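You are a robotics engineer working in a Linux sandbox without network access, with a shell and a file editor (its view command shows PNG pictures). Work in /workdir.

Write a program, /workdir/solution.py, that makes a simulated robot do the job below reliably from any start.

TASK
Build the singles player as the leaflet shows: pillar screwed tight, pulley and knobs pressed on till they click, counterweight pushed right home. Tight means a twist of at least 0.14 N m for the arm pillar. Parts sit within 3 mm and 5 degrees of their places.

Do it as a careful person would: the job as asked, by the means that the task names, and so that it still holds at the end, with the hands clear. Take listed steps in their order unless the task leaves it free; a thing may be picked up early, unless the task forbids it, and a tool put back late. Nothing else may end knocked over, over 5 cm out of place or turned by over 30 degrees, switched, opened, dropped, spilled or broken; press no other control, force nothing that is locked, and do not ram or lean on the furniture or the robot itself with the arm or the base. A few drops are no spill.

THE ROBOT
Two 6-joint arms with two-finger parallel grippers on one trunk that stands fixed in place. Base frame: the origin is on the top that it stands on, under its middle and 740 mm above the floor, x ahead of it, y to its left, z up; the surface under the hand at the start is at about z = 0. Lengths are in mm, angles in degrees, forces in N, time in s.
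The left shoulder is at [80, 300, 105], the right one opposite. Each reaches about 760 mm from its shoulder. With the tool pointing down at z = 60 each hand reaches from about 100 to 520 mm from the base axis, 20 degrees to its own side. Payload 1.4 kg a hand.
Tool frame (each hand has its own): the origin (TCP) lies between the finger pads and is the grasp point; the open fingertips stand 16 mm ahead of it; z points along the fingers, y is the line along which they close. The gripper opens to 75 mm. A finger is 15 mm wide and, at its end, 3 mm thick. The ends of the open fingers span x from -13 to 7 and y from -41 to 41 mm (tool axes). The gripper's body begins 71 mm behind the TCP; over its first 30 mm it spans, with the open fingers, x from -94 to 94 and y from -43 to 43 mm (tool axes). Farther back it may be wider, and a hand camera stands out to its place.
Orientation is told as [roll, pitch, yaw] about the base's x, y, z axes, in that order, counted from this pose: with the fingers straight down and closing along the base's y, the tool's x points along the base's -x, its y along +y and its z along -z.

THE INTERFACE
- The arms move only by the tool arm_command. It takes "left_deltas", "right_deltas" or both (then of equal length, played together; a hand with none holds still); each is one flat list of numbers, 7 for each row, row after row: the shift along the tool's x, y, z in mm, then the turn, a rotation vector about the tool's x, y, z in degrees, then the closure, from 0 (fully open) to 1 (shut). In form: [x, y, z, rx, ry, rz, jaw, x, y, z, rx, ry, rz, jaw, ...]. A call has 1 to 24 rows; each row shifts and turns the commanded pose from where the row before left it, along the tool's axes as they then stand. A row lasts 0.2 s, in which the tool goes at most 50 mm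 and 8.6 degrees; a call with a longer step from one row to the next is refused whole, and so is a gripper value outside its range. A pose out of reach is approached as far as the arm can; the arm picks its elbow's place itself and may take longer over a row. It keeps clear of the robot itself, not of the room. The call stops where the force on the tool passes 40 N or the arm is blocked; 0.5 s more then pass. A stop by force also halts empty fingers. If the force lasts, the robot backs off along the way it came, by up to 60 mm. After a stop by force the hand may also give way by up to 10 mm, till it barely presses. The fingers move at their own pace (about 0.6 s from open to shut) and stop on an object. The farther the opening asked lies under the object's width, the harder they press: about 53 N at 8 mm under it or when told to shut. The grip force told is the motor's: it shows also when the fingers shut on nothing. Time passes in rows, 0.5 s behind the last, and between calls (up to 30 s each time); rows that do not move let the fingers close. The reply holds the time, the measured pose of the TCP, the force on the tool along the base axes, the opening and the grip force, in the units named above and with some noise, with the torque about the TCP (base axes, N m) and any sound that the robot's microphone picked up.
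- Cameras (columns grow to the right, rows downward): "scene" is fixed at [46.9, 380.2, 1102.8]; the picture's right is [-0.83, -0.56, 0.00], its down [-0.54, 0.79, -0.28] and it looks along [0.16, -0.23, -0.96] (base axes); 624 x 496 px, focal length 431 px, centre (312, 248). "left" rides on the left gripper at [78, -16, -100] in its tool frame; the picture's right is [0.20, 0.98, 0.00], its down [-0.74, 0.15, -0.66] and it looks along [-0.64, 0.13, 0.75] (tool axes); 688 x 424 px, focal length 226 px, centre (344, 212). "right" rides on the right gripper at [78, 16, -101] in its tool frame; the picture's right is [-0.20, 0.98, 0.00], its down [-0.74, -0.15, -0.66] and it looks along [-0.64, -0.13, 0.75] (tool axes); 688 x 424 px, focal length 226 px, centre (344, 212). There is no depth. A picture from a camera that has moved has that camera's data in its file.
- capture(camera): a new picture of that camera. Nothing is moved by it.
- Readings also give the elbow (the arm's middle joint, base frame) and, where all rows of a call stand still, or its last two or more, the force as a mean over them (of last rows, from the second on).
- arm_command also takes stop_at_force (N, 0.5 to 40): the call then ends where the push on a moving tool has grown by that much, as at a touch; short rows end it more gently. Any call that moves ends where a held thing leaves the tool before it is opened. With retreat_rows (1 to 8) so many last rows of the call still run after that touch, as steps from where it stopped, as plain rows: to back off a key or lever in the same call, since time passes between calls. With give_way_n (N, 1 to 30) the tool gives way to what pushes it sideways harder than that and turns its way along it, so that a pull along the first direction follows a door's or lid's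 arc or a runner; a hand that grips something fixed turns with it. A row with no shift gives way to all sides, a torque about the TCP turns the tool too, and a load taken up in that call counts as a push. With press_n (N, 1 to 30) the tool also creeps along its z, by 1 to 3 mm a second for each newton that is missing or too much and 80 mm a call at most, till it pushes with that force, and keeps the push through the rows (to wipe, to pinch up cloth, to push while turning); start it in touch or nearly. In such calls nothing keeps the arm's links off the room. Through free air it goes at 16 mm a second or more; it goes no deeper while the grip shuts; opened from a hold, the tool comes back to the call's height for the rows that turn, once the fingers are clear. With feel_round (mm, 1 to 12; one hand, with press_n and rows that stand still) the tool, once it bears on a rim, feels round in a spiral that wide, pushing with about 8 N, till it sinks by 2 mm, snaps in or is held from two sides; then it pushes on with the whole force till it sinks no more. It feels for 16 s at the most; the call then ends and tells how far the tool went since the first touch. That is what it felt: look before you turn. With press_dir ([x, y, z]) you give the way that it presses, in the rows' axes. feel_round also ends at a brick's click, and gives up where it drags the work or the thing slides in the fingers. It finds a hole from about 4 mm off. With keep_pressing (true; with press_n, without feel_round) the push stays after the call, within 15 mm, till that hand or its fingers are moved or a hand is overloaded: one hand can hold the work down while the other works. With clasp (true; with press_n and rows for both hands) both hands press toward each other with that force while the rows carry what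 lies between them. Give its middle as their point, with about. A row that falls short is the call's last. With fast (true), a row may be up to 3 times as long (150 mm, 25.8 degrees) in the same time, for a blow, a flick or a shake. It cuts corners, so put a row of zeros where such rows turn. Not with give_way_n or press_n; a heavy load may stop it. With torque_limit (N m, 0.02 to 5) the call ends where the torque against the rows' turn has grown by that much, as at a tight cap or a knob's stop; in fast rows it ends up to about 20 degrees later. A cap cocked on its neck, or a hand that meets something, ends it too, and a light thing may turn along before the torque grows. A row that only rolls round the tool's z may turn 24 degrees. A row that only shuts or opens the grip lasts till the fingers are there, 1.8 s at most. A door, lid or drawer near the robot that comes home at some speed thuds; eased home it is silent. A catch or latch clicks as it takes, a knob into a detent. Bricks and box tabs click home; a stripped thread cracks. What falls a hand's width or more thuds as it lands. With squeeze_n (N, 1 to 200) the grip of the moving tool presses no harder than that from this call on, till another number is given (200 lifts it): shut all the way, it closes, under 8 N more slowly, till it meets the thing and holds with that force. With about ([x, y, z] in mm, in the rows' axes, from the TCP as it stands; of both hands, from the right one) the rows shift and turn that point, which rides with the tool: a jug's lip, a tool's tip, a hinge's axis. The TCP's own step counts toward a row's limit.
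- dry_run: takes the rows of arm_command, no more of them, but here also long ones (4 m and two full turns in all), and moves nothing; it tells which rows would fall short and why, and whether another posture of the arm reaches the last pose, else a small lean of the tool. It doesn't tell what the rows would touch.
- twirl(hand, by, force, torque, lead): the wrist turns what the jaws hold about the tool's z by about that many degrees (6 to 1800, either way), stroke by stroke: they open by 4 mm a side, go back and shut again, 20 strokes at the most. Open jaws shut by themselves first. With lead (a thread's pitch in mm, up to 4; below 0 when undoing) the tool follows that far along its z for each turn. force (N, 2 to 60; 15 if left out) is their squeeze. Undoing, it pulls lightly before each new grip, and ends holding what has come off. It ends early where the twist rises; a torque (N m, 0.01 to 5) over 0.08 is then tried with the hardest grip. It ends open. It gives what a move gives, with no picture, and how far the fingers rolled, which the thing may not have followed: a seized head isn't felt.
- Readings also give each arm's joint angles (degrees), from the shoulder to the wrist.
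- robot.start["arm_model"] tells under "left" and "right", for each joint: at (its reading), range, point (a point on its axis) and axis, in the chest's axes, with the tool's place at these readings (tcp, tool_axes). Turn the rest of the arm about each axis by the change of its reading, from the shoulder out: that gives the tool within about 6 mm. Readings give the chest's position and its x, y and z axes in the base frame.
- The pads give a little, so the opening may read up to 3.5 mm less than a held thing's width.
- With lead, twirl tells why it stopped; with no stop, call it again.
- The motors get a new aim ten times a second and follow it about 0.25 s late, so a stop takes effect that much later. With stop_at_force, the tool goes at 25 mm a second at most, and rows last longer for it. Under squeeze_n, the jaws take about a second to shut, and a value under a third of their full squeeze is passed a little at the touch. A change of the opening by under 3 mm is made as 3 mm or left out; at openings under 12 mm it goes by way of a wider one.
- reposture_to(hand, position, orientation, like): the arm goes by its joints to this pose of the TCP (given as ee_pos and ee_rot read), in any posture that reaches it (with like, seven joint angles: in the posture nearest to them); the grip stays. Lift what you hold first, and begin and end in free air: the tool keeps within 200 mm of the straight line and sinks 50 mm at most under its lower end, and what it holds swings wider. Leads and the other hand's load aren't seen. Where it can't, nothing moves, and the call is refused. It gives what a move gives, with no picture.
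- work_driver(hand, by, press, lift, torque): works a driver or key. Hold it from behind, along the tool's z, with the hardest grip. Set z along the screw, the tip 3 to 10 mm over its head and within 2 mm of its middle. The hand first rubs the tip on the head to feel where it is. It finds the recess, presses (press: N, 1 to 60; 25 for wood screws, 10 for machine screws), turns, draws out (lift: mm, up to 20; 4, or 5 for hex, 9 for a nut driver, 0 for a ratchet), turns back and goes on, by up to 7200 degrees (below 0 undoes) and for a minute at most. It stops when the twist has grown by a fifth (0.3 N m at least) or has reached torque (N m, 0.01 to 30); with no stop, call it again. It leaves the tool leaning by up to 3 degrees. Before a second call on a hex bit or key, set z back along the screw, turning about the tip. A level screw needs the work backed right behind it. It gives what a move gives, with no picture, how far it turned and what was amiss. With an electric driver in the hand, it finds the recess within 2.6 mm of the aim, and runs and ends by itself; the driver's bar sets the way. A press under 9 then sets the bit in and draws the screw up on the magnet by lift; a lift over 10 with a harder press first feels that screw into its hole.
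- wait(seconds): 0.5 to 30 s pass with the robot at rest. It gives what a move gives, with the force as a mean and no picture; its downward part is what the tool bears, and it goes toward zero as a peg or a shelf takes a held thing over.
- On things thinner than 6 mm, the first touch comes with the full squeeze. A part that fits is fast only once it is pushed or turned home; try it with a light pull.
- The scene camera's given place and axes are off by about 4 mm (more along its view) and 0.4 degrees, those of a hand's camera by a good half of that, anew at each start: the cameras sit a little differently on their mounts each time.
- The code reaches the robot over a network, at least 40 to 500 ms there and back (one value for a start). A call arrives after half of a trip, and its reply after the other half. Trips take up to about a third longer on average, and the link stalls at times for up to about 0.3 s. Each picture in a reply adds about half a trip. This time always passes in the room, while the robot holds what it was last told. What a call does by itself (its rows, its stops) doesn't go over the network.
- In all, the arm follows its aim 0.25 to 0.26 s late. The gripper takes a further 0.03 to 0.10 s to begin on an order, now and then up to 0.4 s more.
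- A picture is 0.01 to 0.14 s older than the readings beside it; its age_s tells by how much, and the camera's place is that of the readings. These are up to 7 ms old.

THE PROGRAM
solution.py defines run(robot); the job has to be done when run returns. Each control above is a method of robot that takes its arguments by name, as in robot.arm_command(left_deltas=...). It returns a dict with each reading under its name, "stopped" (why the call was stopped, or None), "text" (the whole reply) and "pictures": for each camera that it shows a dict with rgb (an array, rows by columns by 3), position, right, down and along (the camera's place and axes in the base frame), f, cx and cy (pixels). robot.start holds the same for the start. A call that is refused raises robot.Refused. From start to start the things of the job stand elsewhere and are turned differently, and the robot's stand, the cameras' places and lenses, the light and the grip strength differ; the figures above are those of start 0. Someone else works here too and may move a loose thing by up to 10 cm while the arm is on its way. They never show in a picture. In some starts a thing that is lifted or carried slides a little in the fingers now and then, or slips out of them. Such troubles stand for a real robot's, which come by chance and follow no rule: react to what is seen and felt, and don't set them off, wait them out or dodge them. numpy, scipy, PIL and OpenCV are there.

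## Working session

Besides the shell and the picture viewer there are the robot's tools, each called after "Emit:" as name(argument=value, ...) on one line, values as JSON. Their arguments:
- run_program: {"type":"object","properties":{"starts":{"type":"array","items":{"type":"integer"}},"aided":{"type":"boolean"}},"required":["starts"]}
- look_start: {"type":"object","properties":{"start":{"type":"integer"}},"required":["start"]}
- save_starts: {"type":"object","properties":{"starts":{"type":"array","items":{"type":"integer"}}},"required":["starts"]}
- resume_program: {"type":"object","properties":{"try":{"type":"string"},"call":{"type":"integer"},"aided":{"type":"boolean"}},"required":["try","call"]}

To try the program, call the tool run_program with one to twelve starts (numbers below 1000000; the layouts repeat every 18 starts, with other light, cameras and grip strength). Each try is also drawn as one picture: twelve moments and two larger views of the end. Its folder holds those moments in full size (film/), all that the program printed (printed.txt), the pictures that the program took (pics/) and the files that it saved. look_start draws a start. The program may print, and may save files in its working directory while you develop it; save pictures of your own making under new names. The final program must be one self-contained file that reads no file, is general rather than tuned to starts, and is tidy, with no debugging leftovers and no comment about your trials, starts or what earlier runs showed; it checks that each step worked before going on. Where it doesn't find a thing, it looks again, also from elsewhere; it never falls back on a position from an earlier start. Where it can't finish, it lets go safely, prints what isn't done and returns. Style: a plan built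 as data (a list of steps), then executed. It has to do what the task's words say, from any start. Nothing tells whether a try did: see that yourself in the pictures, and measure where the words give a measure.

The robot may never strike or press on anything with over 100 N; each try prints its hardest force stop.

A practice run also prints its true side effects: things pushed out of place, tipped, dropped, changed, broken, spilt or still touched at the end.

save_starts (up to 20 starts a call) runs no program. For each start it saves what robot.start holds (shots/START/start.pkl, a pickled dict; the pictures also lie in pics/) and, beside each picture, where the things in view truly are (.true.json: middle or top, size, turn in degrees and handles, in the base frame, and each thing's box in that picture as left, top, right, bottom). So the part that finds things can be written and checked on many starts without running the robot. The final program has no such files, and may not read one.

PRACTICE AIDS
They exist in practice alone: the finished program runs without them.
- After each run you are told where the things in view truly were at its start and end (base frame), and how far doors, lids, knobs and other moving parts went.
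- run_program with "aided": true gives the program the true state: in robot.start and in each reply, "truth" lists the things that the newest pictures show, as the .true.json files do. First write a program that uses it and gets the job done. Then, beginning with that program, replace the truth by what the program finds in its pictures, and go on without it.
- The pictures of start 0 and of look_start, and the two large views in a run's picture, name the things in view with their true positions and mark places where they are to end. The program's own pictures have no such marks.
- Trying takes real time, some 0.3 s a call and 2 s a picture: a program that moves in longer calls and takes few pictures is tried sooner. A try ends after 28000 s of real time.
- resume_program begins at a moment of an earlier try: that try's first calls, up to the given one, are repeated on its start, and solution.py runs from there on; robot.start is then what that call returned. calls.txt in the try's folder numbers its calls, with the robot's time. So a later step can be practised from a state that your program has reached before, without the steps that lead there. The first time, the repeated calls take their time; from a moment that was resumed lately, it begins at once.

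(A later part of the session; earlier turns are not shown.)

```bash
cd /workdir; cat src/b_kit.py; cat dev/l3.py; cat dev/log.py; cat dev/s9.sh; cat dev/s9.py
```

```text
# ---------------------------------------------------------------- the kit and the leaflet's steps

MAT_TOP, CRADLE_BED, PLINTH_TOP = 8., 11., 46.
TABLE_END = 600.    # how far the table reaches to either side of the mat's middle
SPINDLE, IDLER_POST, MOTOR = shift(-38.1, 5.1), shift(-68.8, 36), shift(-87.2, 54.4)
STUD, SOCKET = shift(100.3, 58.3), shift(100.4, -32)
VOLUME_SHAFT, SPEED_SHAFT = shift(45, -84.1), shift(-112.2, -86.3)


def rod(radius, z0, z1, **more):
    return Lathe([(radius, z0), (radius, z1)], **more)


def ring(radius, bore, height, **more):
    return rod(radius, 0, height, bore=bore, marks=[(bore, 0), (bore, height)], **more)


def frame(x, y, z):
    return loop([(x, y, z), (-x, y, z), (-x, -y, z), (x, -y, z)])


def fork(x, y, top, gap, floor):
    """A black bar with a slot across its top."""
    outline = [(x, 0), (x, top), (gap, top), (gap, floor), (-gap, floor), (-gap, top), (-x, top), (-x, 0)]
    front, back = ([(a, side, z) for a, z in outline] for side in (y, -y))
    blocks = ((-x, x), (0, floor), [*loop(front), *loop(back), *zip(front, back)]), *(
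        ((side * gap, side * x), (floor, top), []) for side in (1, -1))
    return [Solid(list(itertools.product(xs, (-y, y), zs)), lines=lines, colour='black') for xs, zs, lines in blocks]


PLINTH = [Box((-135, -107.9, -30.4), (135, 107.9, 0), 7.5, step=3, colour='brown'),
          rod(3.5, 0, 46.5, at=SPINDLE), rod(3, 0, 18.3, at=IDLER_POST),
          rod(2.5, 0, 12.5, at=MOTOR), rod(7.6, 0, 1, at=MOTOR),
          rod(4.1, 0, 12.8, at=STUD), rod(16, 0, 1.1, at=STUD),
          rod(3, 0, 9.9, at=VOLUME_SHAFT), rod(3, 0, 10, at=SPEED_SHAFT),
          Box((-12.2, -10.25, 0), (12.2, 10.25, 11.7), 2, frame(8.4, 6.3, 11.7), at=SOCKET)]
MAT = [Box((-155, -410, -8), (155, 410, 0), 20, step=6, colour='blue')]
CRADLE = [Box((-14, -15, 0), (14, 15, 6), at=shift(y=-275))]
LEAFLET = [Solid([(x, y, z) for x, z in ((0, 0), (135, 265), (193, 0)) for y in (-210, 210)], colour='white')]
TABLE = Box((-70, -900, -40), (900, 900, 0), step=100)
MAST = [rod(49, 0, 45), rod(38, 45, 115), Solid(np.vstack([circle(24, 100, 8), circle(30, 650, 8) - (190, 0, 0)]))]
FOOT_PLATES = [Box((6, y - 114, 0), (103, y + 114, 12), step=100) for y in (300, -300)]


@dataclass(eq=False)
class Part:
    """A loose part. Its own frame has z along its bore or post, and its foot at z = 0."""
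    name: str
    solids: list            # the fingers take the first of them
    band: tuple             # the stretch of z where they may take it
    folds: int = 0          # how many ways round it fits; 0 for any
    sides: tuple = ()       # if it is not round: the turns about z from which it can be taken
    two_faced: bool = False  # the same either way up
    blind: bool = False     # little but the mouth of its bore tells its foot from its top
    spare: float = 1.7      # how far the fingertips stay above its underside
    swinging: int = 0       # how many of its last solids shift with the play that it has when it is built in

    @property
    def flip(self):
        """Turns it end for end."""
        return shift(z=2 * self.solids[0].middle[2]) @ rx(180)

    def width(self, side):
        return np.ptp(move(rz(-side), self.solids[0].corners)[:, 1])

    def lowest(self, X):
        return min(move(X @ solid.at, solid.corners)[:, 2].min() for solid in self.solids)

    def middle(self, X):
        return move(X, self.solids[0].middle)

    def yaws(self, attitude, step):
        """The turns about the upright, so far apart, that make a difference to the part in that attitude."""
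        if abs(attitude[2, 2]) < .5:
            return range(0, 180 if self.two_faced else 360, step)
        return range(0, 360 // self.folds if self.folds else 1, step)

    def attitudes(self):
        """The ways in which it may come to rest, upright first."""
        ways = [EYE, ry(90)] + [ry(180)] * (not self.two_faced) + [ry(-90), rx(90)] * bool(self.folds)
        extents = [np.ptp(dots_of(placed(self.solids, way)), axis=0) for way in ways]
        return [way for way, size in zip(ways, extents) if way is EYE or size[2] < 2 * size.min()]


ALONG_TUBE = shift(0, 0, 12) @ rx(-90)
PIVOT_TO_WEIGHT, WEIGHT_LENGTH = 27., 18.3      # the first from the pivot's front to the seated weight's
BEARING = Part('brass bearing', [Lathe([(13.45, 0), (13.9, .45), (13.9, 9.55), (13.45, 10)], [(3.9, 0), (3.9, 10)],
                                       colour='yellow')], (0, 10), two_faced=True)
HUB = Part('platter hub', [rod(26, 0, 10, marks=[(4, 0)], colour='black'),
                           Lathe([(15.1, 10), (15.1, 18.5), (13.6, 20)], [(3.7, 20)], colour='black')], (0, 10))
PULLEY = Part('motor pulley', [Lathe([(8, 0), (8, 14.85), (7.25, 16)], [(3.3, 0)], colour='yellow')], (0, 16),
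              blind=True)
IDLER = Part('idler wheel', [rod(17, 0, 17.2, marks=[(3.8, 0), (3.8, 17.2)], colour='orange')], (0, 17),
             two_faced=True)
PLATTER = Part('spoked platter', [ring(24.9, 15.7, 10, colour='grey'), ring(86, 64.6, 10, colour='grey'),
                                  *(Box((24, -7.5, 1), (64.6, 7.5, 9), step=2.5, at=rz(a), colour='grey')
                                    for a in (45, 135, 225, 315))],
               (0, 10), folds=4, sides=(0, 90, 180, 270), two_faced=True, swinging=4)
ADAPTER = Part('singles adapter', [Lathe([(18.5, 0), (18.5, 9.9), (15.1, 14.4)], [(3.7, 14.4), (3.7, 0)],
                                         colour='yellow')], (0, 10))
PILLAR = Part('arm pillar', [Lathe([(13.2, 0), (13.2, 29), (12.2, 30)], [(4.5, 0)], colour='grey'),
                             Lathe([(3, 30), (3, 52.7), (1.8, 54)], colour='grey')], (6, 30))
REST = Part('arm rest', fork(7.8, 5.7, 48, 5.6, 39.2), (18, 39), folds=2, sides=(0, 90, 180, 270))
TONE_ARM = Part('tone arm', [rod(11.9, 0, 22, marks=[(4, 22)], colour='black'),
                             rod(4.55, -124.8, -8, at=ALONG_TUBE, colour='grey'),
                             rod(7, 10, 15.6, at=ALONG_TUBE, colour='black'),
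                             rod(4.3, 15.6, 41.1, at=ALONG_TUBE, colour='grey'),
                             Box((-8.9, -156.3, 13), (8.9, -124.8, 16.6), colour='black'),
                             Box((-6.4, -154.2, 0), (6.4, -133.5, 13), colour='red'),
                             Box((8.9, -146.4, 14.6), (21.1, -141.7, 15.8), colour='black')],
                (0, 22), folds=1, sides=(90, 270, 65, 115, 245, 295), swinging=6)
WEIGHT = Part('counterweight', [rod(11.6, 0, WEIGHT_LENGTH, marks=[(5.3, 0), (5.3, WEIGHT_LENGTH)], colour='black')],
              (0, 18), two_faced=True, spare=6.7, swinging=1)
VOLUME_KNOB = Part('volume knob', [Lathe([(14.25, 0), (14.25, 16.8), (13.05, 18)], [(4, 0)], colour='cream')],
                   (2.5, 18), blind=True)
SPEED_KNOB = Part('speed knob', [Lathe([(10.25, 0), (10.25, 16.8), (9, 18)], [(4, 0)], colour='red')],
                  (2.5, 18), blind=True)


@dataclass(eq=False)
class Step:
    part: Part
    how: str            # 'slip' on, 'press' on, 'click' on, 'screw' on, or 'squeeze' on from behind
    seat: np.ndarray    # where it ends, in the plinth's frame
    travel: float       # how far it slides along its own z from the first touch to its seat
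    stiff: float = 0.   # the last stretch of that way, which takes more than a light push

    @property
    def force(self):
        """The most that it may take to push the part to its seat."""
        return 30 if self.how in ('press', 'click') else 12


PLAN = [
    Step(BEARING, 'press', SPINDLE, 46.5, 39),
    Step(HUB, 'slip', SPINDLE @ shift(z=10), 36.5),
    Step(PULLEY, 'click', MOTOR @ shift(z=2), 10.5, 3.5),
    Step(IDLER, 'slip', IDLER_POST, 18.3),
    Step(PLATTER, 'slip', SPINDLE @ shift(z=20), 10),
    Step(ADAPTER, 'slip', SPINDLE @ shift(z=30), 16.5),
    Step(PILLAR, 'screw', STUD @ shift(z=2), 10.8, 4.2),
    Step(REST, 'slip', SOCKET, 11.7),
    Step(TONE_ARM, 'slip', STUD @ shift(z=32), 24),
    Step(WEIGHT, 'squeeze', STUD @ shift(z=32) @ ALONG_TUBE @ shift(z=15.6), 25.7, 19),
    Step(VOLUME_KNOB, 'click', VOLUME_SHAFT @ shift(z=1), 9, 2.5),
    Step(SPEED_KNOB, 'click', SPEED_SHAFT @ shift(z=1), 9, 2.5),
]
PARTS = [step.part for step in PLAN]
from s9 import *
c=world(3);st=PLAN[0];X=c.loose[BEARING];X=squared(BEARING,X)
if len(sys.argv)>1: X=shift(126,349,0)
hub=placed(HUB.solids,c.loose.pop(HUB));P=Planner(c,st)
arm=c.arms[0];out=[]
for side in range(-120,135,15):
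    for L in np.arange(-15,61,7.5):
      for skew in (-24,-12,0,12,24):
       for aside in (0,-12,12):
        G=bite(BEARING,L)
        if G is None: continue
        T=X@rz(side)@G@shift(z=13)@rx(skew)@shift(0,aside,-13)
        r=[]
        for h,w in ((0,36+2*abs(aside)),(HOVER,36+2*abs(aside)),(0,29)):
            q=arm.solve(shift(z=h)@T)
            if q is None: break
            hand,links=arm.body(q,w);O=P.obstacles[arm]
            f=Obstacles(links[:1]).room(hand,30,-30)
            if f<9: break
            r.append([O.room(hand[:2],30,-30),O.room(hand[2:4],30,-30),O.room(hand[4:],30,-30),f,Obstacles(links[1:2]).room(hand,30,-30),Obstacles(hub).room(hand,30,-30)])
        else:
            m=np.min(r,axis=0)
            if m[0]>-3 and m[1:3].min()>1 and m[5]>-3: print(side,L,skew,aside,'T2',T[2,:3].round(2),'blade heel body foot upper hub',m.round(1),'q',arm.solve(T).round(0))


def _r(x, n=1): return np.round(np.asarray(x, float), n) + 0
def _true(c, part, extra=False):
    T = c.robot.truth; t = T.get(part.name)
    if not t or 'walnut plinth' not in T: return ''
    p = T['walnut plinth']; P = shift(*p['centre'][:2], PLINTH_TOP) @ rz(p['yaw'])
    seat = P @ _SEATS[part.name]; D = dots_of(part.solids)
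    rel = np.array(t['centre']) - move(seat, (D.min(0) + D.max(0)) / 2)
    return f" TRUE {t['centre'] if norm(rel) > 70 else 'rel' + str(_r(rel @ seat[:3, :3]))} yaw {t['yaw']} tilt {t['tilt']}" + (f" plinth {p['centre'][:2]} {p['yaw']}" if extra else '')
_SEATS = {s.part.name: s.seat for s in PLAN}
def _line(c, what, *a): say(f'[{c.robot.n} t{c.robot.last["t"]:.0f}] {what}', *a)
def _wrap(cls, name):
    def deco(after):
        f = getattr(cls, name)
        def g(self, *a, **k):
            r = f(self, *a, **k); after(self, r, *a, **k); return r
        setattr(cls, name, g)
    return deco
_M = []; _T = []
_fit = fit
_F = []
def fit(*a, **k):
    r = _fit(*a, **k); _F.append(r); del _F[:-12]; return r
@_wrap(Finder, 'rated')
def _(c, r, views, part, seen, screens): _M.append((r, seen.support))
_study0 = Finder.study
def _study(c, view, part):
    X = c.loose[part]; _M.clear()
    try: _study0(c, view, part)
    finally: _line(c, 'study', part.name.split()[-1], 'merit', _r(max(_M), 2), 'change', _r(offset(part, c.loose[part], X)) if part in c.loose else 'GONE', 'at', _r(part.middle(c.loose.get(part, X)), 0), round(angle_between(c.loose.get(part, X)[:3, 2], UP)), _true(c, part))
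Finder.study = _study
@_wrap(Finder, 'find')
def _(c, r, part, views, chart, hint=None): _line(c, 'find', part.name, len(views), _r(r.merit, 2), *([_r(part.middle(r.pose), 0), round(angle_between(r.pose[:3, 2], UP))] if r.merit else []), _true(c, part))
@_wrap(Builder, 'inspect')
def _(c, r, view, part, screens=()):
    T = c.held.arm.tool(view.q); _line(c, '  held', 'sup', _r(r.support, 2), r.count, 'slid', _r(untwist(inv(T) @ r.pose @ c.taken.grip)), _true(c, part) if screens else '')
_seat0 = Builder.sight_seat
def _seat(c, view, step, screens):
    P = c.plinth; _F.clear(); r = None
    try: r = _seat0(c, view, step, screens); return r
    finally: _line(c, '  seat', 'sup', _r([f.support for f in _F], 2), _r(untwist(inv(P @ step.seat) @ r)) if r is not None else 'GONE')
Builder.sight_seat = _seat
_check0 = Builder.check
def _check(c, step, arm):
    _M.clear(); r = None
    try: r = _check0(c, step, arm); return r
    finally: _line(c, 'check', step.part.name.split()[-1], 'merit', _r(max(_M or [0]), 2), _r(offset(step.part, *r)) if r else 'GONE', 'fast', c.fast, _true(c, step.part, True))
Builder.check = _check
@_wrap(Builder, 'grasp')
def _(c, r, part, hold): _line(c, 'grasp', hold.arm.name, 'lean', round(angle_between(-hold.tool[:3, 2], UP)), 'width', _r(hold.arm.width - hold.width), 'miss', _r(untwist(inv(hold.tool) @ hold.arm.tool())))
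@_wrap(Arm, 'push')
def _(a, r, goal, way, most, beyond=1.5): say(f'    [{a.robot.n}] push', most, 'short', _r(r), 'miss', _r(untwist(inv(goal) @ a.tool())), 'f', a.robot.last[a.name + '_force'], *a.sounds)
@_wrap(Arm, 'creep')
def _(a, r, goal, way, until):
    m = (a.tool() - goal)[:3, 3]; s = -m @ way; say(f'    [{a.robot.n}] creep', until, r, 'short', _r(s), 'lateral', _r((m + s * way) @ goal[:3, :3]), 'rot', _r(untwist(inv(goal) @ a.tool())[3:]))
@_wrap(Builder, 'enter')
def _(c, r, step, goal, way): _line(c, 'enter', _r(r), 'of', step.travel)
@_wrap(Builder, 'stroke')
def _(c, r, hold, seat, span, squeeze, torque, pace): _line(c, 'stroke', span, squeeze, torque, '->', r[0], r[1], *([c.look(hold.arm) and _true(c, PILLAR, True)] if LOOKS and squeeze > 50 else []))
@_wrap(Builder, 'squeeze')
def _(c, r, step): _line(c, 'squeezed', c.fast)
@_wrap(Arm, 'grip')
def _(a, r, width, **k):
    if k.get('squeeze_n') == 45: say('    width', a.width)
@_wrap(Planner, 'next_carry')
def _(p, r, X): _line(p.cell, 'plan', p.part.name, r[0].arm.name, 'final' if r[2] else 'to ' + str(_r(r[1].pose[:3, 3], 0)), 'cost', _r([r[0].cost, r[1].cost]), 'q', _r(r[0].arm.solve(r[0].tool), 0), _r(r[0].arm.solve(r[1].tool), 0))
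_recover0 = Builder.recover
def _recover(c, step, trouble):
    _line(c, 'TROUBLE', step.part.name, trouble); _T.append(1); 'purpose' not in str(trouble) and len(_T) < 14 and print('T', c.robot.n, step.part.name.split()[-1], trouble); _recover0(c, step, trouble)
    if c.robot.last['t'] - c.t0 > CAP: raise _Skip
class _Skip(Exception): pass
CAP = 700
Builder.recover = _recover
_carry0 = Builder.carry_out
def _carry(c, step):
    c.robot.checkpoint(c); c.t0 = c.robot.last['t']
    if step.part is WEIGHT and PLAN[8] not in c.built or step.part is TONE_ARM and not (PLAN[6] in c.built and PLAN[7] in c.built) or c.t0 > 2600: return print('LEFT OUT', step.part.name)
    try: _carry0(c, step)
    except (_Skip, Trouble) as e:
        print('FAILED', step.part.name, e); say('FAILED', step.part.name, e)
        if c.held: raise Trouble('held')
Builder.carry_out = _carry
_prepare0 = Builder.prepare
def _prepare(c):
    if RESUME:
        d = c.robot.restore(*RESUME, Builder); c.__dict__.update(d.__dict__); PLAN[:] = PLAN[len(c.built):]; return
    _prepare0(c); T = c.robot.truth
    if 'walnut plinth' in T:
        p = T['walnut plinth']; G = c.plinth @ inv(shift(*p['centre'][:2], PLINTH_TOP) @ rz(p['yaw']))
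        say('gauge', untwist(inv(c.plinth) @ G @ c.plinth), *[_r(a.errors) for a in c.arms])
    if STEPS: PLAN[:] = [PLAN[i] for i in STEPS]
Builder.prepare = _prepare
STEPS = RESUME = None
LOOKS = True
_run = run
def run(robot):
    spy = Spy(robot)
    try: _run(spy)
    finally:
        if not isinstance(robot, Replay): spy.save()
cd /workdir; export OMP_NUM_THREADS=1 OPENBLAS_NUM_THREADS=1
(python3 dev/s9.py 0 1 2 3 4 5 6 7 8 > dev/s9_a.out & python3 dev/s9.py 9 10 11 12 13 14 15 16 17 > dev/s9_b.out; wait); cat dev/s9_a.out dev/s9_b.out > dev/s9_new.out
python3 dev/cmp9.py dev/s9_old.out dev/s9_new.out
from s6 import *
def world(s):
    c=Builder(Fake(s));c.park=lambda arm:None;T=truth(s);true_fix(c,T)
    for p in PARTS:
        if p.name in T:
            X=true_pose(p,T[p.name],c);c.loose[p]=X if 3<T[p.name]['tilt']<60 or p is WEIGHT else c.laid(p,X,p.middle(X))
    return c
def lean(h): T=h.tool;return int(round(np.degrees(np.arcsin(T[2,0]))))
if __name__=='__main__':
  for s in map(int,sys.argv[1:]):
    c=world(s);out=[];t=time.time()
    for st in PLAN:
        o=st.part.name.split()[-1][:5]+':'
        if st.part in c.loose:
          for n in range(4):
            try: a,b,fin=Planner(c,st).next_carry(c.loose[st.part])
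            except Trouble as e: o+='!!'+str(e);break
            o+=f'{a.arm.name[0].upper()}{lean(a)}/{lean(b)}'+('' if fin else f'@{b.pose[0,3]:.0f},{b.pose[1,3]:.0f}>')
            if fin:break
            X=b.pose;c.loose[st.part]=c.laid(st.part,untilted(squared(st.part,X) if X[2,2]<.7 else X),st.part.middle(X))
          try:
            if st.how=='squeeze': h=Planner(c,st).pinch(19);o+=f'+{h.arm.name[0]}{lean(h)}'
            if st.how=='screw': h=Planner(c,st).strokes();o+=f'+{h[0].arm.name[0]}{lean(h[0])}x{len(h)}'
          except Trouble as e: o+='!!'+str(e)
          del c.loose[st.part]
        c.built.append(st);out.append(o)
    print(s,*out,round(time.time()-t))
```

```bash
cd /workdir; cat src/e_cell.py
```

```text
# ---------------------------------------------------------------- the work cell: what stands where, and ways through it

FLAT = (12, 12, .01, .01, .01, 3)       # the spread for a thing that lies level at a known height
GROUND = ('table', 'blue')
Sighting = namedtuple('Sighting', 'view name pose weight support')


def joint_path(arm, stations, step, swing):
    """Joint angles from station to station, slowing down at each."""
    path = []
    for a, b in zip(stations, stations[1:]):
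        points = np.array([arm.frames(a + (b - a) * t)[-1][:3, 3] for t in np.linspace(0, 1, 4)])
        n = int(max(norm(np.diff(points, axis=0)).sum() / step, norm(b - a) / swing)) + 2
        t = np.arange(1, n + 1) / n
        path += list(a + (b - a) * (t - .12 * np.sin(2 * np.pi * t))[:, None])
    return path


def raised(arm, q, lift):
    """A posture like q with the hand higher; it draws in and tips outward as the joints demand."""
    foot, _, _, wrist, _ = arm.frames(q)
    out, _, up = unmove(foot, wrist[:3, 3]) + (-20, 0, lift)
    angles = arm.elbow(min(out, np.sqrt(max(500 ** 2 - up ** 2, 0))), up)
    return np.clip(np.r_[q[0], angles, q[1:4].sum() - angles.sum(), q[4:]], LOW + 2, HIGH - 2)


class Cell:
    def __init__(self, robot):
        self.robot = robot
        self.sounds = []        # the snaps and pops of the present step
        self.arms = [Arm(robot, name, self.sounds) for name in ('left', 'right')]
        self.mat = self.plinth = self.leaflet = None
        self.loose = {}         # where the parts lie that are not built in
        self.built = []         # the steps that are done
        self.views = []         # the pictures that serve the calibration
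        self.random = np.random.default_rng(0)

    def other(self, arm):
        return self.arms[arm is self.arms[0]]

    def assembly(self):
        return [solid for step in self.built for solid in placed(step.part.solids, self.plinth @ step.seat)]

    def fixtures(self):
        return [*placed(PLINTH, self.plinth), *self.assembly(), *placed(CRADLE, self.mat),
                *placed(LEAFLET, self.leaflet), *MAST, *FOOT_PLATES]

    def things(self, but=None):
        """The solids of all that stands on the mat and the table."""
        return self.fixtures() + [solid for part, X in self.loose.items() if part is not but
                                  for solid in placed(part.solids, X)]

    def on_mat(self, points):
        """How far inside the mat's edge these points lie."""
        beyond = abs(unmove(self.mat, points)[..., :2]) - MAT[0].posts[0]
        return MAT[0].rounded - norm(np.maximum(beyond, 0)) - np.minimum(beyond.max(-1), 0)

    def ground(self, points):
        """The height of what a thing would rest on, at or under these points."""
        spots = np.asarray(points) * (1, 1, 0)
        return np.select([PLINTH[0].moved(self.plinth).gap(spots + 30 * UP) < 0,
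                          CRADLE[0].moved(self.mat).gap(spots + 10 * UP) < 0, self.on_mat(spots) > 0],
                         [PLINTH_TOP, CRADLE_BED, MAT_TOP])

    def laid(self, part, attitude, spot):
        """The part's pose if it rests in that attitude with its middle over the spot."""
        X = shift(*spot[:2] - part.middle(attitude)[:2]) @ attitude
        return shift(z=float(self.ground(part.middle(X))) - part.lowest(X)) @ X

    def propped(self, part, X):
        """The pose in which the part, tipping downhill from X, leans on whatever stands higher under it."""
        for _ in range(2):
            dots = dots_of(placed(part.solids, X))
            middle, floor = dots.mean(0), self.ground(dots)
            if np.ptp(floor) == 0:
                break
            plane = np.c_[np.ones(len(dots)), (dots - middle)[:, :2]]
            lift, *slope = linprog([1, *-5 * unit(floor @ plane[:, 1:])], -plane, dots[:, 2] - floor,
                                   bounds=[(None, None), (-.7, .7), (-.7, .7)]).x
            tip = twist([0, 0, lift, *np.degrees(np.arctan([slope[1], -slope[0], 0]))])
            X = shift(*middle) @ tip @ shift(*-middle) @ X
        return X

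    def lies_low(self, part, X):
        """Whether the part lies level on the table or the mat, not on the plinth or on other things."""
        return abs(X[2, :3]).max() > .999 and part.lowest(X) < CRADLE_BED + 2

    def off_edge(self, part, X, margin):
        """Whether the part keeps that far from the mat's edge."""
        inside = self.on_mat(dots_of(placed(part.solids, X)))
        return inside.min() > margin or inside.max() < -margin

    def obstacles(self, arm, but=None, parked=False):
        other = [solid.grown(15) for solid in sum(self.other(arm).body(PARKED if parked else None), [])]
        return Obstacles([TABLE, *placed(MAT, self.mat), *self.things(but), *other])

    def room(self, arm, q, obstacles, enough, load=(), width=None):
        """The least gap between the arm, with what it holds, and all else."""
        hand, links = arm.body(q, width)
        load, own = placed(load, arm.tool(q)), Obstacles(links[:2])
        least = obstacles.room(hand + load + links[1:], enough)
        return least if least < 0 else min(own.room(load, least), own.room(hand, least - LEEWAY, -LEEWAY) + LEEWAY)

    def route(self, arm, goal, load=(), margin=14.):
        """Stations in joint space that lead to the goal clear of everything."""
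        obstacles, ends = self.obstacles(arm), (arm.q, goal)
        spots = [arm.tool(q)[:3, 3] for q in ends]
        snug = [self.room(arm, q, obstacles, margin, load) - 1.5 for q in ends]

        def free(stations, margin):
            path = joint_path(arm, stations, 9, 2.5)
            for i in np.argsort(np.arange(len(path)) % 5, kind='stable'):
                at = arm.tool(path[i])[:3, 3]
                need = min(margin, *(gap + max(0, norm(at - spot) - 35) / 4 for gap, spot in zip(snug, spots)))
                if self.room(arm, path[i], obstacles, need, load) < need:
                    return False
            return arm.allows(path, len(path) - 2)

        def arches():
            for lift in (0, 20, 45, 80, 130, 190):
                top = max(spot[2] for spot in spots) + lift
                for lifts in ((lift, lift), [top - spot[2] for spot in spots]):
                    yield [arm.q, *(raised(arm, q, up) for q, up in zip(ends, lifts) if up > 1), goal]

        def detours():
            for _ in range(60):
                first, last = (raised(arm, q, self.random.uniform(20, 200)) for q in ends)
                between = self.random.normal(np.r_[(first[0] + last[0]) / 2, PARKED[1:]], (15, 15, 20, 15, 20, 50))
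                yield [arm.q, first, np.clip(between, LOW + 3, HIGH - 3), last, goal]

        for ways, share in ((arches, 1), (arches, .6), (detours, .6), (arches, .3), (detours, .3)):
            for stations in ways():
                if free(stations, margin * share):
                    return stations
        raise Trouble(f'the {arm.name} arm finds no free way')

    def travel(self, arm, goal, load=(), margin=14.):
        if not arm.drive(joint_path(arm, self.route(arm, goal, load, margin), 36, 7)):
            raise Trouble(f'the {arm.name} arm was stopped on its way')

    def park(self, arm):
        if abs(arm.q - PARKED).max() > 3:
            self.travel(arm, PARKED)

    def look(self, arm):
        return arm.look(sum(self.other(arm).body(), []))

    def overview(self):
        view = Camera(self.robot, 'scene').capture()
        view.screens = [solid for arm in self.arms for solid in sum(arm.body(), [])]
        return view

    # Finding the big things

    def find_flat(self, views, solids, against, z, spread, turns):
        """Where a big thing of one colour lies, from the patch of that colour."""
        proofs = [(view.eye, *view.evidence(solids[0].colour, against, 7)) for view in views]
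        spots = np.vstack([eye + (far - eye)[votes > 0] * ((z - eye[2]) / (far[votes > 0, 2:] - eye[2]))
                           for eye, far, votes in proofs])
        if len(spots) < 20:
            raise Trouble(f'nothing {solids[0].colour} is in sight')

        def score(v):
            solid = solids[0].moved(shift(v[0], v[1], z) @ rz(v[2]))
            return sum(votes[solid.hides(eye, far)].sum() for eye, far, votes in proofs)

        x, y, yaw = max((best_of(score, (*np.median(spots, axis=0)[:2], yaw), spread) for yaw in turns), key=score)
        return shift(x, y, z) @ rz(yaw)

    def find_leaflet(self, views):
        proofs = [(view.eye, *view.evidence('white', GROUND + ('black',), 9)) for view in views]

        def pose(v):
            return levelled(self.mat, 0) @ shift(183 + np.clip(v[0], -25, 25), v[1]) @ rz(np.clip(v[2], -5, 5))

        def score(v):
            solid = LEAFLET[0].moved(pose(v))
            return sum(votes[solid.hides(eye, far)].sum() for eye, far, votes in proofs)

        self.leaflet = pose(best_of(score, (0, 0, 0), (5, 70, 1))) @ shift(-6)     # rather too near than too far

    def get_bearings(self):
        """Lifts the arms, looks about, and finds the mat, the plinth and the leaflet roughly."""
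        for arm in self.arms:
            arm.drive(joint_path(arm, [arm.q, raised(arm, arm.q, 90), np.r_[arm.q[0], PARKED[1:]]], 36, 7))
        for azimuth in (35, -5, PARKED[0]):
            for arm in self.arms:
                arm.drive(joint_path(arm, [arm.q, np.r_[azimuth, PARKED[1:]]], 36, 7))
                self.views.append(self.look(arm))
        views = [*self.views, self.overview()]
        self.mat = self.find_flat(views, MAT, ['table'], MAT_TOP, (25, 70, 4), (0,))
        self.plinth = self.find_flat(views, PLINTH, GROUND, PLINTH_TOP, (30, 30, 20), (0, 60, 120))
        self.find_leaflet(views)

    # Calibration

    def lookouts(self, arm):
        """Many postures that keep the hand high, each with its camera's pose."""
        found = []
        for q in self.random.uniform((-110, -45, 50, 25, 50, -112), (110, 45, 130, 85, 130, 112), (9000, 6)):
            tool = arm.tool(q)
            camera = tool @ arm.mount
            if 140 < tool[2, 3] < 300 and tool[2, 2] < -.65 and camera[2, 2] < -.45 and camera[2, 3] > 200:
                found.append((q, camera))
        return found

    @staticmethod
    def in_frame(camera, points):
        """Which points a hand's camera at that pose has in its picture, past the gripper."""
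        p = unmove(camera, points)
        across, down = abs(p[..., 0]) / np.maximum(p[..., 2], 1), p[..., 1] / np.maximum(p[..., 2], 1)
        return (across < 1.4) & (abs(down) < .86) & ((down < -.15) | (across > .9))

    def calibration_postures(self, arm, count):
        """Postures as unlike as can be that all show the plinth from nearby."""
        corners = move(self.plinth, [(x, y, 0) for x in (-125, 0, 125) for y in (-100, 0, 100)])
        rated = sorted(self.lookouts(arm), key=lambda pair: norm(pair[1][:3, 3] - self.plinth[:3, 3])
                       - 45 * self.in_frame(pair[1], corners).sum())
        obstacles = self.obstacles(arm, parked=True)
        pool = np.array(list(itertools.islice(
            (q for q, _ in rated if self.room(arm, q, obstacles, 45) >= 45 and not arm.cramped(q)), 150)))
        chosen = [pool[0]]
        while len(chosen) < count:
            apart = [norm((pool - q) / (1.5, 1, 1, 1, 1, 3)) for q in chosen]
            chosen.append(pool[np.argmax(np.min(apart, axis=0))])
        return sorted(chosen, key=lambda q: q[5])

    def sighting(self, view, name, rough):
        """The plinth's or the mat's pose in a picture's own frame, with the weight that it deserves."""
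        solids, X = {'plinth': (PLINTH, self.plinth), 'mat': (MAT, self.mat)}[name]
        screens = placed(PLINTH[:1] * (name == 'mat'), self.plinth) + placed(LEAFLET, self.leaflet) + MAST
        if rough:
            far, votes = view.evidence('brown', GROUND, 9)

            def tried(v, X=X):
                return view.T @ twist(np.r_[0, 0, 0, v[:3]]) @ inv(view.T) @ shift(*v[3:5]) @ X @ rz(v[5])

            usual = np.array([3, 3, 3, 12, 12, 4])
            X = tried(best_of(lambda v: votes[solids[0].moved(tried(v)).hides(view.eye, far)].sum()
                              - np.square(v / usual).sum(), 0 * usual, usual))
        spread = (12, 12, 12, 2, 2, 2) if rough else (5, 5, 5, 1, 1, 1)
        seen = fit([view], solids, X, spread, view.T, screens=screens)
        scatter = np.linalg.inv(seen.info + 1e-5 * np.eye(6)) + np.diag(np.repeat((.5, .15), 3) ** 2)
        return Sighting(view, name, inv(view.T) @ seen.pose, np.linalg.cholesky(np.linalg.inv(scatter)).T,
                        seen.support * (seen.count > 60))

    def adjust(self, sightings):
        """Finds the arms' errors and the plinth's and mat's places that explain the sightings best."""
        sightings = [seen for seen in sightings if seen.support > .45]
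        if len({seen.view.arm for seen in sightings}) < 2:
            raise Trouble('the plinth was not seen well enough')

        def unpack(x):
            return ({arm: x[14 * i:14 * i + 14] for i, arm in enumerate(self.arms)},
                    {'plinth': shift(*x[28:30], PLINTH_TOP) @ rz(x[30]), 'mat': shift(*x[31:33], MAT_TOP) @ rz(x[33])})

        def misses(x):
            errors, marks = unpack(x)
            out = [weight @ untwist(inv(view.arm.tool(view.q, errors[view.arm]) @ view.arm.mount)
                                    @ marks[name] @ inv(pose)) for view, name, pose, weight, _ in sightings]
            out = [miss / np.sqrt(1 + norm(miss) / 6) for miss in out]
            for arm in self.arms:
                drift = arm.tool(arm.home, errors[arm]) - arm.frames(arm.home)[-1]
                out += [(errors[arm] - USUAL_ERRORS) / ERROR_SPREAD, drift[:3, 3] / 4]
            return np.concatenate(out)

        start = np.concatenate([*(arm.errors for arm in self.arms),
                                *((X[0, 3], X[1, 3], heading(X[:, 0])) for X in (self.plinth, self.mat))])
        errors, marks = unpack(least_squares(misses, start, x_scale='jac', ftol=1e-4).x)
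        self.plinth, self.mat = marks['plinth'], marks['mat']
        for arm in self.arms:
            arm.errors = errors[arm]
        for view in self.views:
            view.arm.aim_view(view)

    def calibrate(self):
        for arm in self.arms:
            for q in self.calibration_postures(arm, 6):
                self.travel(arm, q, margin=40)
                self.views.append(self.look(arm))
            self.travel(arm, PARKED, margin=40)
        self.work_out_errors()

    def work_out_errors(self):
        for arm in self.arms:
            arm.find_mount([view for view in self.views if view.arm is arm])
        for view in self.views:
            view.arm.aim_view(view)
        either_way = []
        for self.plinth in (self.plinth, self.plinth @ rz(180)):
            either_way.append((self.plinth, [self.sighting(view, 'plinth', True) for view in self.views]))
        self.plinth, sightings = max(either_way, key=lambda way: sum(seen.support for seen in way[1]))
        self.adjust(sightings)
        self.mat = self.find_flat(self.views[::2], MAT, ['table'], MAT_TOP, (25, 70, 4), (0,))
        self.mat = fit(self.views[::2], MAT, self.mat, FLAT, screens=self.things()).pose
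        self.find_leaflet(self.views)
        for _ in range(2):
            self.adjust([self.sighting(view, name, False) for view in self.views for name in ('plinth', 'mat')])
```

```bash
cd /workdir; cat src/f_find.py; cat dev/probe2.py; cat dev/hook.py; ls runs | tail -20
```

```text
# ---------------------------------------------------------------- finding the loose parts

SEARCH_ORDER = [PLATTER, TONE_ARM, HUB, ADAPTER, IDLER, BEARING, VOLUME_KNOB, SPEED_KNOB, PULLEY, REST, WEIGHT, PILLAR]
Pattern = namedtuple('Pattern', 'ways steps levels colours weights')
Find = namedtuple('Find', 'merit pose support')
MERIT = attrgetter('merit')
PLAUSIBLE, SURE = .56, .77      # merits of a find


def samples(solids, heights):
    """Points at these heights in the solids, which count for their colours, and round them, which count against."""
    dots = dots_of(solids)
    spans = (np.arange(low - 8, high + 8, 2.) for low, high in zip(dots.min(0)[:2], dots.max(0)))
    grid = np.array(list(itertools.product(*spans, heights)))
    gaps = np.array([solid.gap(grid) for solid in solids])
    colours = np.array([NAMES.index(solid.colour) for solid in solids])[gaps.argmin(0)]
    zones, present, rows = ((gaps.min(0) < -1, 1), (abs(gaps.min(0) - 5.5) < 2, -.7)), np.unique(colours), []
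    for colour, (where, weight) in itertools.product(present, zones):
        points = np.random.default_rng(0).permutation(grid[where & (colours == colour)])[:80]
        rows += [(*point, colour, weight / len(points) / len(present)) for point in points]
    rows = np.array(rows)
    return rows[:, :3], rows[:, 3].astype(int), rows[:, 4]


class Chart:
    """The colours that the pictures agree on, on a grid at two heights over the ground."""
    PITCH, LEVELS = 2.5, (4., 12.)

    def __init__(self, cell, views, spots):
        self.corner = spots.min(0)[:2] - 110
        counts = ((np.ptp(spots, axis=0)[:2] + 220) / self.PITCH).astype(int)
        flat = self.corner + self.PITCH * np.moveaxis(np.indices(counts), 0, -1)
        floor = np.dstack([flat, cell.ground(np.dstack([flat, 0 * flat[..., 0]]))])
        self.points = np.array([floor + level * UP for level in self.LEVELS])
        points, screens = self.points.reshape(-1, 3), cell.fixtures()
        votes = np.zeros((len(points), len(NAMES)), np.float32)
        on_table = (abs(points[:, 1] - cell.mat[1, 3]) < TABLE_END) & (points[:, 0] > -55)
        for view in views:
            near = np.flatnonzero(on_table & (norm(points - view.eye) < 600))
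            near = near[view.sees(points[near], screens)]
            u, v = view.pixels(points[near]).round().astype(int).T
            votes[near, view.names[v, u]] += np.square(300 / norm(points[near] - view.eye))
        self.shares = (votes @ LIKENESS / (votes.sum(1, keepdims=True) + .1)).reshape(*self.points.shape[:3], -1)

    def blank(self, solids):
        """Wipes out what these solids account for."""
        for solid in solids:
            near = norm(self.points - solid.centre) < solid.radius + 4
            near[near] = solid.gap(self.points[near]) < 4
            self.shares[near] = 0

    def pattern(self, part, attitude):
        """The part's samples as steps on the grid, for each of its turns."""
        X = shift(*-part.middle(attitude)[:2], -part.lowest(attitude)) @ attitude
        points, colours, weights = samples(placed(part.solids, X), self.LEVELS)
        turns = [rz(yaw) for yaw in part.yaws(attitude, 5 if part.folds else 15)]
        steps = np.array([np.round(move(T, points)[:, :2] / self.PITCH) for T in turns]).astype(int)
        return Pattern([T @ attitude for T in turns], steps, np.searchsorted(self.LEVELS, points[:, 2]), colours, weights)

    def rough_match(self, pattern):
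        """How well the pattern matches at each cell, on average over its turns."""
        reach, match = abs(pattern.steps).max(), 0
        for level, colour in set(zip(pattern.levels, pattern.colours)):
            own = (pattern.levels == level) & (pattern.colours == colour)
            kernel = np.zeros((2 * reach + 1,) * 2, np.float32)
            np.add.at(kernel, tuple(np.moveaxis(pattern.steps[:, own] + reach, -1, 0)), pattern.weights[own])
            match += cv2.filter2D(self.shares[level, ..., colour], -1, kernel, borderType=cv2.BORDER_CONSTANT)
        return match / len(pattern.ways)

    def best_turns(self, pattern, cells):
        """The turns of the pattern that match best at any of these cells, as (score, attitude, spot)."""
        at = np.clip(cells[:, None] + pattern.steps[:, None], 0, np.array(self.shares.shape[1:3]) - 1)
        scores = self.shares[pattern.levels, at[..., 0], at[..., 1], pattern.colours] @ pattern.weights
        best = scores.max(1)
        tops = [k for k in np.argsort(-best) if best[k] >= max(best[k - 1], best[(k + 1) % len(best)])][:3]
        return [(best[k], pattern.ways[k], self.corner + self.PITCH * cells[scores[k].argmax()]) for k in tops]

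    def guesses(self, part):
        """The likeliest places of the part, each as a list of the attitudes and spots to try there."""
        patterns = [self.pattern(part, attitude) for attitude in part.attitudes()]
        match = np.max([self.rough_match(pattern) for pattern in patterns], axis=0)
        peaks = np.argwhere((match == cv2.dilate(match, np.ones((11, 11)))) & (match > max(.02, .3 * match.max())))
        around, places = np.array(list(itertools.product(range(-3, 4), repeat=2))), []
        for peak in sorted(peaks, key=lambda peak: -match[tuple(peak)])[:30]:
            options = [option for pattern in patterns for option in self.best_turns(pattern, peak + around)]
            top = max(score for score, _, _ in options)
            places.append((top, [(way, spot) for score, way, spot in options if score > .7 * top]))
        return [options for top, options in sorted(places, key=lambda place: -place[0]) if top > .1]


class Finder(Cell):
    def open_spots(self):
        """A grid over the table, where a part might lie."""
        spots = np.array(list(itertools.product(range(-50, 560, 30), range(-570, 571, 30), [0.])))
        spots += np.c_[0 * spots[:, 0], self.mat[1, 3] + 0 * spots[:, 0], 0 * spots[:, 0]]
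        spots[:, 2] = self.ground(spots) + 10
        return spots[np.min([solid.gap(spots) for solid in self.fixtures()], axis=0) > 6]

    def clearness(self, arm, q, spots):
        """How well the arm's camera shows each spot from that posture, from 0 to 1."""
        camera = arm.tool(q) @ arm.mount
        rays = unmove(camera, spots)
        steep = (camera[2, 3] - spots[:, 2]) / norm(rays)
        worth = self.in_frame(camera, spots) * np.minimum(330 / norm(rays) * np.minimum(steep + .3, 1), 1) ** 3
        seen = np.flatnonzero(worth > .1)
        for solid in [*placed(PLINTH[:1], self.plinth), *MAST, *arm.body(q)[1][:2], self.other(arm).body(PARKED)[1][0]]:
            worth[seen] *= ~solid.hides(camera[:3, 3], spots[seen], 8)
        return worth

    def survey(self, spots, known=()):
        """Takes pictures till each spot has been seen well from two places, counting the known ones."""
        lack = 1.3 - sum(self.clearness(view.arm, view.q, spots) for view in known) * np.ones(len(spots))
        offers = [(arm, q, self.clearness(arm, q, spots)) for arm in self.arms for q, _ in self.lookouts(arm)]
        obstacles, chosen = {arm: self.obstacles(arm, parked=True) for arm in self.arms}, []
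        while len(chosen) < 14:
            gains = [np.minimum(worth, np.maximum(lack, 0)) @ np.maximum(lack, 0) for _, _, worth in offers]
            if max(gains) < min(1.5, len(spots) / 20):
                break
            arm, q, worth = offers.pop(np.argmax(gains))
            if self.room(arm, q, obstacles[arm], 45) >= 45 and not arm.cramped(q):
                chosen.append((arm, q))
                lack -= worth
        views = []
        for arm in self.arms:
            for q in sorted((q for own, q in chosen if own is arm), key=lambda q: q[0]):
                self.park(self.other(arm))
                self.travel(arm, q, margin=40)
                views.append(self.look(arm))
        return views

    def refind_plinth(self):
        """Finds the plinth after it has been moved."""
        was = self.plinth
        views = self.survey(move(was, [(x, y, 12) for x in range(-210, 211, 60) for y in range(-180, 181, 60)]))
        rough = self.find_flat(views, PLINTH, GROUND, PLINTH_TOP, (30, 30, 20), heading(was[:, 0]) + np.r_[-60, 0, 60])
        model = PLINTH + placed(self.assembly(), inv(was))
        self.plinth = max((fit(views, model, rough @ rz(yaw), FLAT) for yaw in (0, 180)), key=SUPPORT).pose

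    def rated(self, views, part, seen, screens):
        """A fit's merit, by the part's edges and by its colours."""
        contrasts = [view.contrast(placed(part.solids, seen.pose), screens) for view in views]
        contrasts = [value for value in contrasts if value is not None]
        return .65 * seen.support + .35 * np.mean(contrasts) if contrasts and seen.count >= 40 else 0.

    def unlikeliness(self, part, X):
        """What speaks against a pose: that the part is in something, reaches into the mat or overhangs it too far."""
        dots, middle = dots_of(placed(part.solids, X)), part.middle(X)
        if min(solid.gap(middle) for solid in self.things(part)) < -3:
            return 1.
        low = dots[dots[:, 2] < MAT_TOP - 2]
        amiss = self.on_mat(low).max() if len(low) else -self.on_mat(middle)
        plainer = X[2, 2] < -.5 and part is ADAPTER     # upside down it has fewer edges to show, so it fits too easily
        return .04 * np.clip(amiss - 1, 0, 5) + .03 * (X[2, 2] < .5) + .1 * plainer

    def settled(self, views, part, attitude, spot, rounds):
        """The part's best fit near the spot: lying flat, on either side of an edge, or leaning off it."""
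        X, screens = self.laid(part, attitude, spot), self.things(part)

        def tried(start, spread, handicap=0.):
            seen = fit(views, part.solids, start, spread, None, rounds, screens, .02)
            Y = shift(z=part.lowest(start) - part.lowest(seen.pose)) @ seen.pose
            return Find(self.rated(views, part, seen, screens) - self.unlikeliness(part, Y) - handicap, Y, seen.support)

        floors = np.unique(self.ground(circle(7, 0, 6) + part.middle(X)))
        flat = max((tried(shift(z=floor - part.lowest(X)) @ X, (6, 6, .5, .05, .05, 10)) for floor in floors), key=MERIT)
        leaning = [self.propped(part, Y) for Y in (X, flat.pose)]
        return max([flat, *(tried(Y, (6, 6, 2.5, 6, 6, 10), .03) for Y in leaning if norm(Y[2, :3] - X[2, :3]) > .02)],
                   key=MERIT)

    def perched(self, views, part, X, spread):
        """The part's best fit near X if it rests on other things, at whatever height and slant."""
        things = self.things(part)
        seen = fit(views, part.solids, X, spread, screens=things, swell=.005)
        gap = Obstacles([TABLE, *placed(MAT, self.mat), *things]).room(placed(part.solids, seen.pose), 9, -9)
        return Find((self.rated(views, part, seen, things) - .04) * (abs(gap) < 7), seen.pose, seen.support)

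    @staticmethod
    def by_colour(views, part, X):
        """The pose near X, free in all directions, that matches the part's colours best."""
        solids, middle = placed(part.solids, X), part.middle(X)
        points, colours, weights = samples(solids, np.arange(part.lowest(X) + 2, dots_of(solids)[:, 2].max(), 3))

        def pose(v):
            return shift(*middle) @ twist(v) @ shift(*-middle)

        def score(v):
            pixels = [np.clip(view.pixels(move(pose(v), points)), 0, view.size - 1).round().astype(int) for view in views]
            return sum(LIKENESS[view.names[at[:, 1], at[:, 0]], colours] @ weights for view, at in zip(views, pixels))

        return pose(best_of(score, (0, 0, 15, 0, 0, 0), (25, 25, 15, 12, 12, 30), 14, 300)) @ X

    def nearest_views(self, views, point):
        showing = [view for view in views if view.sees(point[None], self.things())[0]]
        return sorted(showing, key=lambda view: norm(view.eye - point))[:4]

    def find(self, part, views, chart, hint=None):
        """The best of the fits at the places that the chart suggests; the weight is first looked for in its cradle."""
        best, places = Find(0., None, 0.), chart.guesses(part)
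        cradle = [(levelled(self.mat, 0) @ ry(90), move(self.mat, CRADLE[0].centre))]
        for place in [cradle] * (part is WEIGHT) + places:
            nearest = self.nearest_views(views, part.middle(self.laid(part, *place[0])))
            found = max((self.settled(nearest, part, *guess, COARSE[2:6]) for guess in place), key=MERIT)
            best = max(best, found._replace(merit=found.merit - .12 * (len(nearest) < 2)), key=MERIT)
            if best.merit > (PLAUSIBLE if place is cradle else SURE):
                return best
        starts = [place[0] for place in places[:4]] + [(way, hint) for way in part.attitudes()[:2] if hint is not None]
        for X in (self.laid(part, *start) for start in starts if best.merit < PLAUSIBLE + .1):
            nearest = self.nearest_views(views, part.middle(X) + 40 * UP)
            best = max(best, self.perched(nearest, part, self.by_colour(nearest, part, X), (6, 6, 6, 6, 6, 8)), key=MERIT)
        return best

    def seek(self, parts, around=None, known=(), mirages=()):
        """Looks for these parts, the large ones first: round the given point, and then all over the table.

        Mirages are places that are known to deceive.
        """
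        for reach in [160] * (around is not None) + [None]:
            spots = self.open_spots()
            spots = spots[norm(spots - around * (1, 1, 0)) < reach] if reach else spots
            views, known = [*known, *self.survey(spots, known)], ()
            chart = Chart(self, views, spots)
            chart.blank([solid for part, X in self.loose.items() for solid in placed(part.solids, X)])
            chart.blank([rod(40, 0, 80, at=shift(*spot[:2])) for spot in mirages])
            for part in sorted(parts, key=SEARCH_ORDER.index):
                merit, X, _ = self.find(part, views, chart, around)
                if merit > PLAUSIBLE:
                    self.loose[part] = X
                    chart.blank(placed(part.solids, X))
            parts = [part for part in parts if part not in self.loose]
            if not parts:
                break

    def right_way_round(self, view, part, X):
        """X, or X turned end for end if the picture plainly shows on which end the part's blind bore opens."""
        for pose, other in itertools.permutations((X, X @ part.flip)):
            darkness = view.darkness(pose, self.things(part))
            if darkness is not None and abs(darkness - .15) > .08:
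                return pose if darkness > .15 else other
        return X

    def study(self, views, part):
        """Corrects a loose part's pose by close pictures; the worse it fits, the more widely it is tried."""
        X = self.loose[part]
        attitude, spot = untilted(X), part.middle(X)
        best = self.settled(views, part, attitude, spot, COARSE)
        if not self.lies_low(part, X):
            best = max(best, self.perched(views, part, X, (5, 5, 2.5, 3, 3, 5)), key=MERIT)
        if best.merit < SURE:
            best = max(best, *(self.settled(views, part, attitude, spot + way, FINE[1:]) for way in circle(3.5, 0, 6)),
                       key=MERIT)
        for ways, wanted in (([attitude], 1 if part is REST else SURE - .04), (part.attitudes(), SURE - .08)):
            if best.merit < wanted:
                rival = max((self.settled(views, part, rz(yaw) @ way, spot, COARSE)
                             for way in ways for yaw in part.yaws(way, 30)), key=MERIT)
                best = rival if rival.merit > best.merit + .02 else best
        screens = self.things(part)
        seen = fit(views[-1:], part.solids, best.pose, (2, 2, .2, .1, .1, 2), None, FINE[1:], screens, .02)
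        merit = self.rated(views[-1:], part, seen, screens) - .02
        if merit < PLAUSIBLE and (seen.support < .6 or merit < .4):        # shiny metal shows little colour
            raise Astray(f'the {part.name} is not where it was')
        self.loose[part] = self.right_way_round(views[-1], part, seen.pose) if part.blind else seen.pose

def run(robot):
    spy = Spy(robot); c = Builder(spy); arm = c.arms[0]; arm.errors = 0 * arm.errors; arm.jaw = 36.
    X = shift(142.87, 356, 5.36) @ ry(-22)
    for side in (0, 20, 40, 50, 100):
        for L in ((35, 38.75, 42.5, 46, 50, 54) if side < 90 else (1, 5, 9, 13, 17)):
            G = bite(BEARING, L)
            if G is None: continue
            T = X @ rz(side) @ G; o = []
            for D in (shift(), shift(z=20), shift(z=42), shift(*-T[:3, 2] * 42), shift(*unit(arm.foot - T[:2, 3]) * 5), shift(*unit(arm.foot - T[:2, 3]) * 10)):
                q = arm.solve(D @ T)
                if q is None: o.append('none'); continue
                st = [arm.q, np.r_[arm.q[0], AFAR], np.r_[q[0], AFAR], q + (0, 15, -15, 0, 0, 0), q]
                ok = arm.allows([p for a, b in zip(st, st[1:]) for p in np.linspace(a, b, 6)[1:]], 1)
                hand, links = arm.body(q, 36)
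                o.append(f'{"ok" if ok else "NO"} {Obstacles(links[:1]).room(hand, 30, -30):.0f}/{Obstacles(links[1:2]).room(hand, 30, -30):.0f}')
            print(side, L, T[2, :3].round(2), *[f'{x:10s}' for x in o])


# ======== development hook
import pickle as _pk, time as _time
np.set_printoptions(suppress=True, precision=2, linewidth=200)
_LOG = []
def angle_between(a, b): return np.degrees(np.arccos(np.clip(unit(a) @ unit(b), -1, 1)))
def say(*a, end='\n', **k):
    t = ' '.join(map(str, a)) + end; _LOG.append(t)
    if ECHO: print(t, end='')
    else: open('log.txt', 'a').write(t)
ECHO = not __import__('os').path.exists('solution.py') or __name__ in ('solution', 'solh', '__main__')
class Spy:
    def __init__(s, robot):
        s.r = robot; s.start = robot.start; s.Refused = robot.Refused; s.log = []; s.cks = {}; s.n0 = 0; s.truth = {}; s.last = robot.start; s.t0 = _time.time()
        s.note(robot.start)
    @property
    def n(s): return s.n0 + len(s.log)
    def checkpoint(s, c):
        arms = [{k: copy.deepcopy(v) for k, v in a.__dict__.items() if k not in ("robot", "camera_body", "camera", "sounds")} | dict(blues=[np.vstack(a.camera.samples)[::30]] * 12) for a in c.arms]
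        s.cks[s.n] = dict(arms=arms, mat=c.mat, plinth=c.plinth, leaflet=c.leaflet, loose={p.name: X for p, X in c.loose.items()}, built=len(c.built), truth=copy.deepcopy(s.truth))
        say(f'== checkpoint {s.n}: built {len(c.built)}')
    def restore(s, folder, n, cls):
        ck = _pk.load(open(folder + '/data.pkl', 'rb'))['cks'][n]; s.n0 = n
        c = cls.__new__(cls); st = s.start; s.start = _pk.load(open('/workdir/shots/0/start.pkl', 'rb')); c.__init__(s); s.start = st
        for a, d in zip(c.arms, ck['arms']): a.__dict__.update(d); a.camera.samples = d['blues']
        c.mat, c.plinth, c.leaflet, c.built = ck['mat'], ck['plinth'], ck['leaflet'], PLAN[:ck['built']]
        c.loose = {p: ck['loose'][p.name] for p in PARTS if p.name in ck['loose']}; s.truth = ck['truth']
        if 't' not in s.last: s.last = dict(t=0)
        return c
    def note(s, r):
        for t in r.get('truth') or []: s.truth[t['name']] = t
    def __getattr__(s, name):
        def call(**k):
            r = getattr(s.r, name)(**k); s.note(r)
            if 't' in r: s.last = r
            s.log.append((name, k, {a: b for a, b in r.items() if a != 'pictures'}, {c: {a: b for a, b in p.items() if a != 'rgb'} for c, p in r.get('pictures', {}).items()}))
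            extra = [l for l in r['text'].split('\n') if not re.match(r'(t:|head|left_|right_|chest|left joints|right joints|stops so far)', l)]
            if r['stopped']: extra.append('STOPPED ' + r['stopped'][:90])
            if extra and name not in ('capture', 'dry_run'): say(f'   [{s.n}]', name, *[f'{a}={b}' for a, b in k.items() if 'deltas' not in a and a != 'press_dir'], ':', ' | '.join(extra))
            return r
        return call
    def save(s, **more):
        _pk.dump(dict(log=s.log, cks=s.cks, n0=s.n0, start={a: b for a, b in s.start.items() if a != 'pictures'}, **more), open('data.pkl', 'wb'))
        print('calls', len(s.log), 'pictures', sum(l[0] == 'capture' for l in s.log), 'wall', round(_time.time() - s.t0), 'cpu', round(_time.process_time()), 'sim', s.last['t'])
def true_pose(part, t, cell):
    c = np.array(t['centre'], float); R = rz(t['yaw'])
    if t['tilt'] > 60: R = R @ (rx(-90) if part is WEIGHT else ry(-90))
    elif t['tilt'] > 3:
        g = np.array([cell.on_mat(c + d) - cell.on_mat(c - d) for d in np.eye(3)[:2]]); R = rz(heading(g)) @ ry(-t['tilt'])
    P = dots_of(part.solids)
    return shift(*c) @ R @ shift(*-(P.min(0) + P.max(0)) / 2)
def true_fix(c, T):
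    t = T['walnut plinth']; c.plinth = shift(*t['centre'][:2], PLINTH_TOP) @ rz(t['yaw'])
    t = T['counterweight']; t = T.get('blue work mat', dict(centre=[t['centre'][0], t['centre'][1] + 275])); c.mat = shift(*t['centre'][:2], MAT_TOP)
    t = T.get('singles player leaflet', dict(centre=[t['centre'][0] + 280, t['centre'][1]], yaw=-90)); c.leaflet = shift(*t['centre'][:2]) @ rz(t['yaw'] + 90) @ shift(-96)
class Replay:
    """Gives back the replies of an earlier try."""
    class Refused(Exception): pass
    def __init__(s, folder, n=0):
        import glob
        d = _pk.load(open(folder + '/data.pkl', 'rb')); s.log = d['log']; s.i = n - d['n0']; s.folder = folder
        files = sorted(glob.glob(folder + '/pics/*.png'), key=lambda f: int(f.split('/')[-1].split('_')[0]))
        s.start = dict(d['start'], pictures={})
        for f in files:
            if f.split('/')[-1].startswith('000_'):
                import json; s.start['pictures'][f.split('_')[-1][:-4]] = dict({k: np.array(v) for k, v in json.load(open(f[:-3] + 'json')).items()}, rgb=cv2.imread(f)[..., ::-1].copy())
        shots = [i for i, l in enumerate(s.log) if l[0] == 'capture']
        s.files = dict(zip(shots, files[len(files) - len(shots):]))
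    def __getattr__(s, name):
        def call(**k):
            if s.i >= len(s.log): raise SystemExit('end of log')
            n, _, r, pics = s.log[s.i]
            if n != name: raise SystemExit(f'diverged at {s.i}: {name} for {n}')
            r = dict(r, pictures={c: dict(p, rgb=cv2.imread(s.files[s.i])[..., ::-1].copy()) for c, p in pics.items()}); s.i += 1
            return r
        return call
026_start122
026_start129
026_start130
027_start144
027_start145
027_start146
027_start147
027_start148
027_start150
027_start154
027_start156
027_start157
027_start158
027_start159
027_start161
028_start2
028_start3
029_start2
029_start3
030_start3
```

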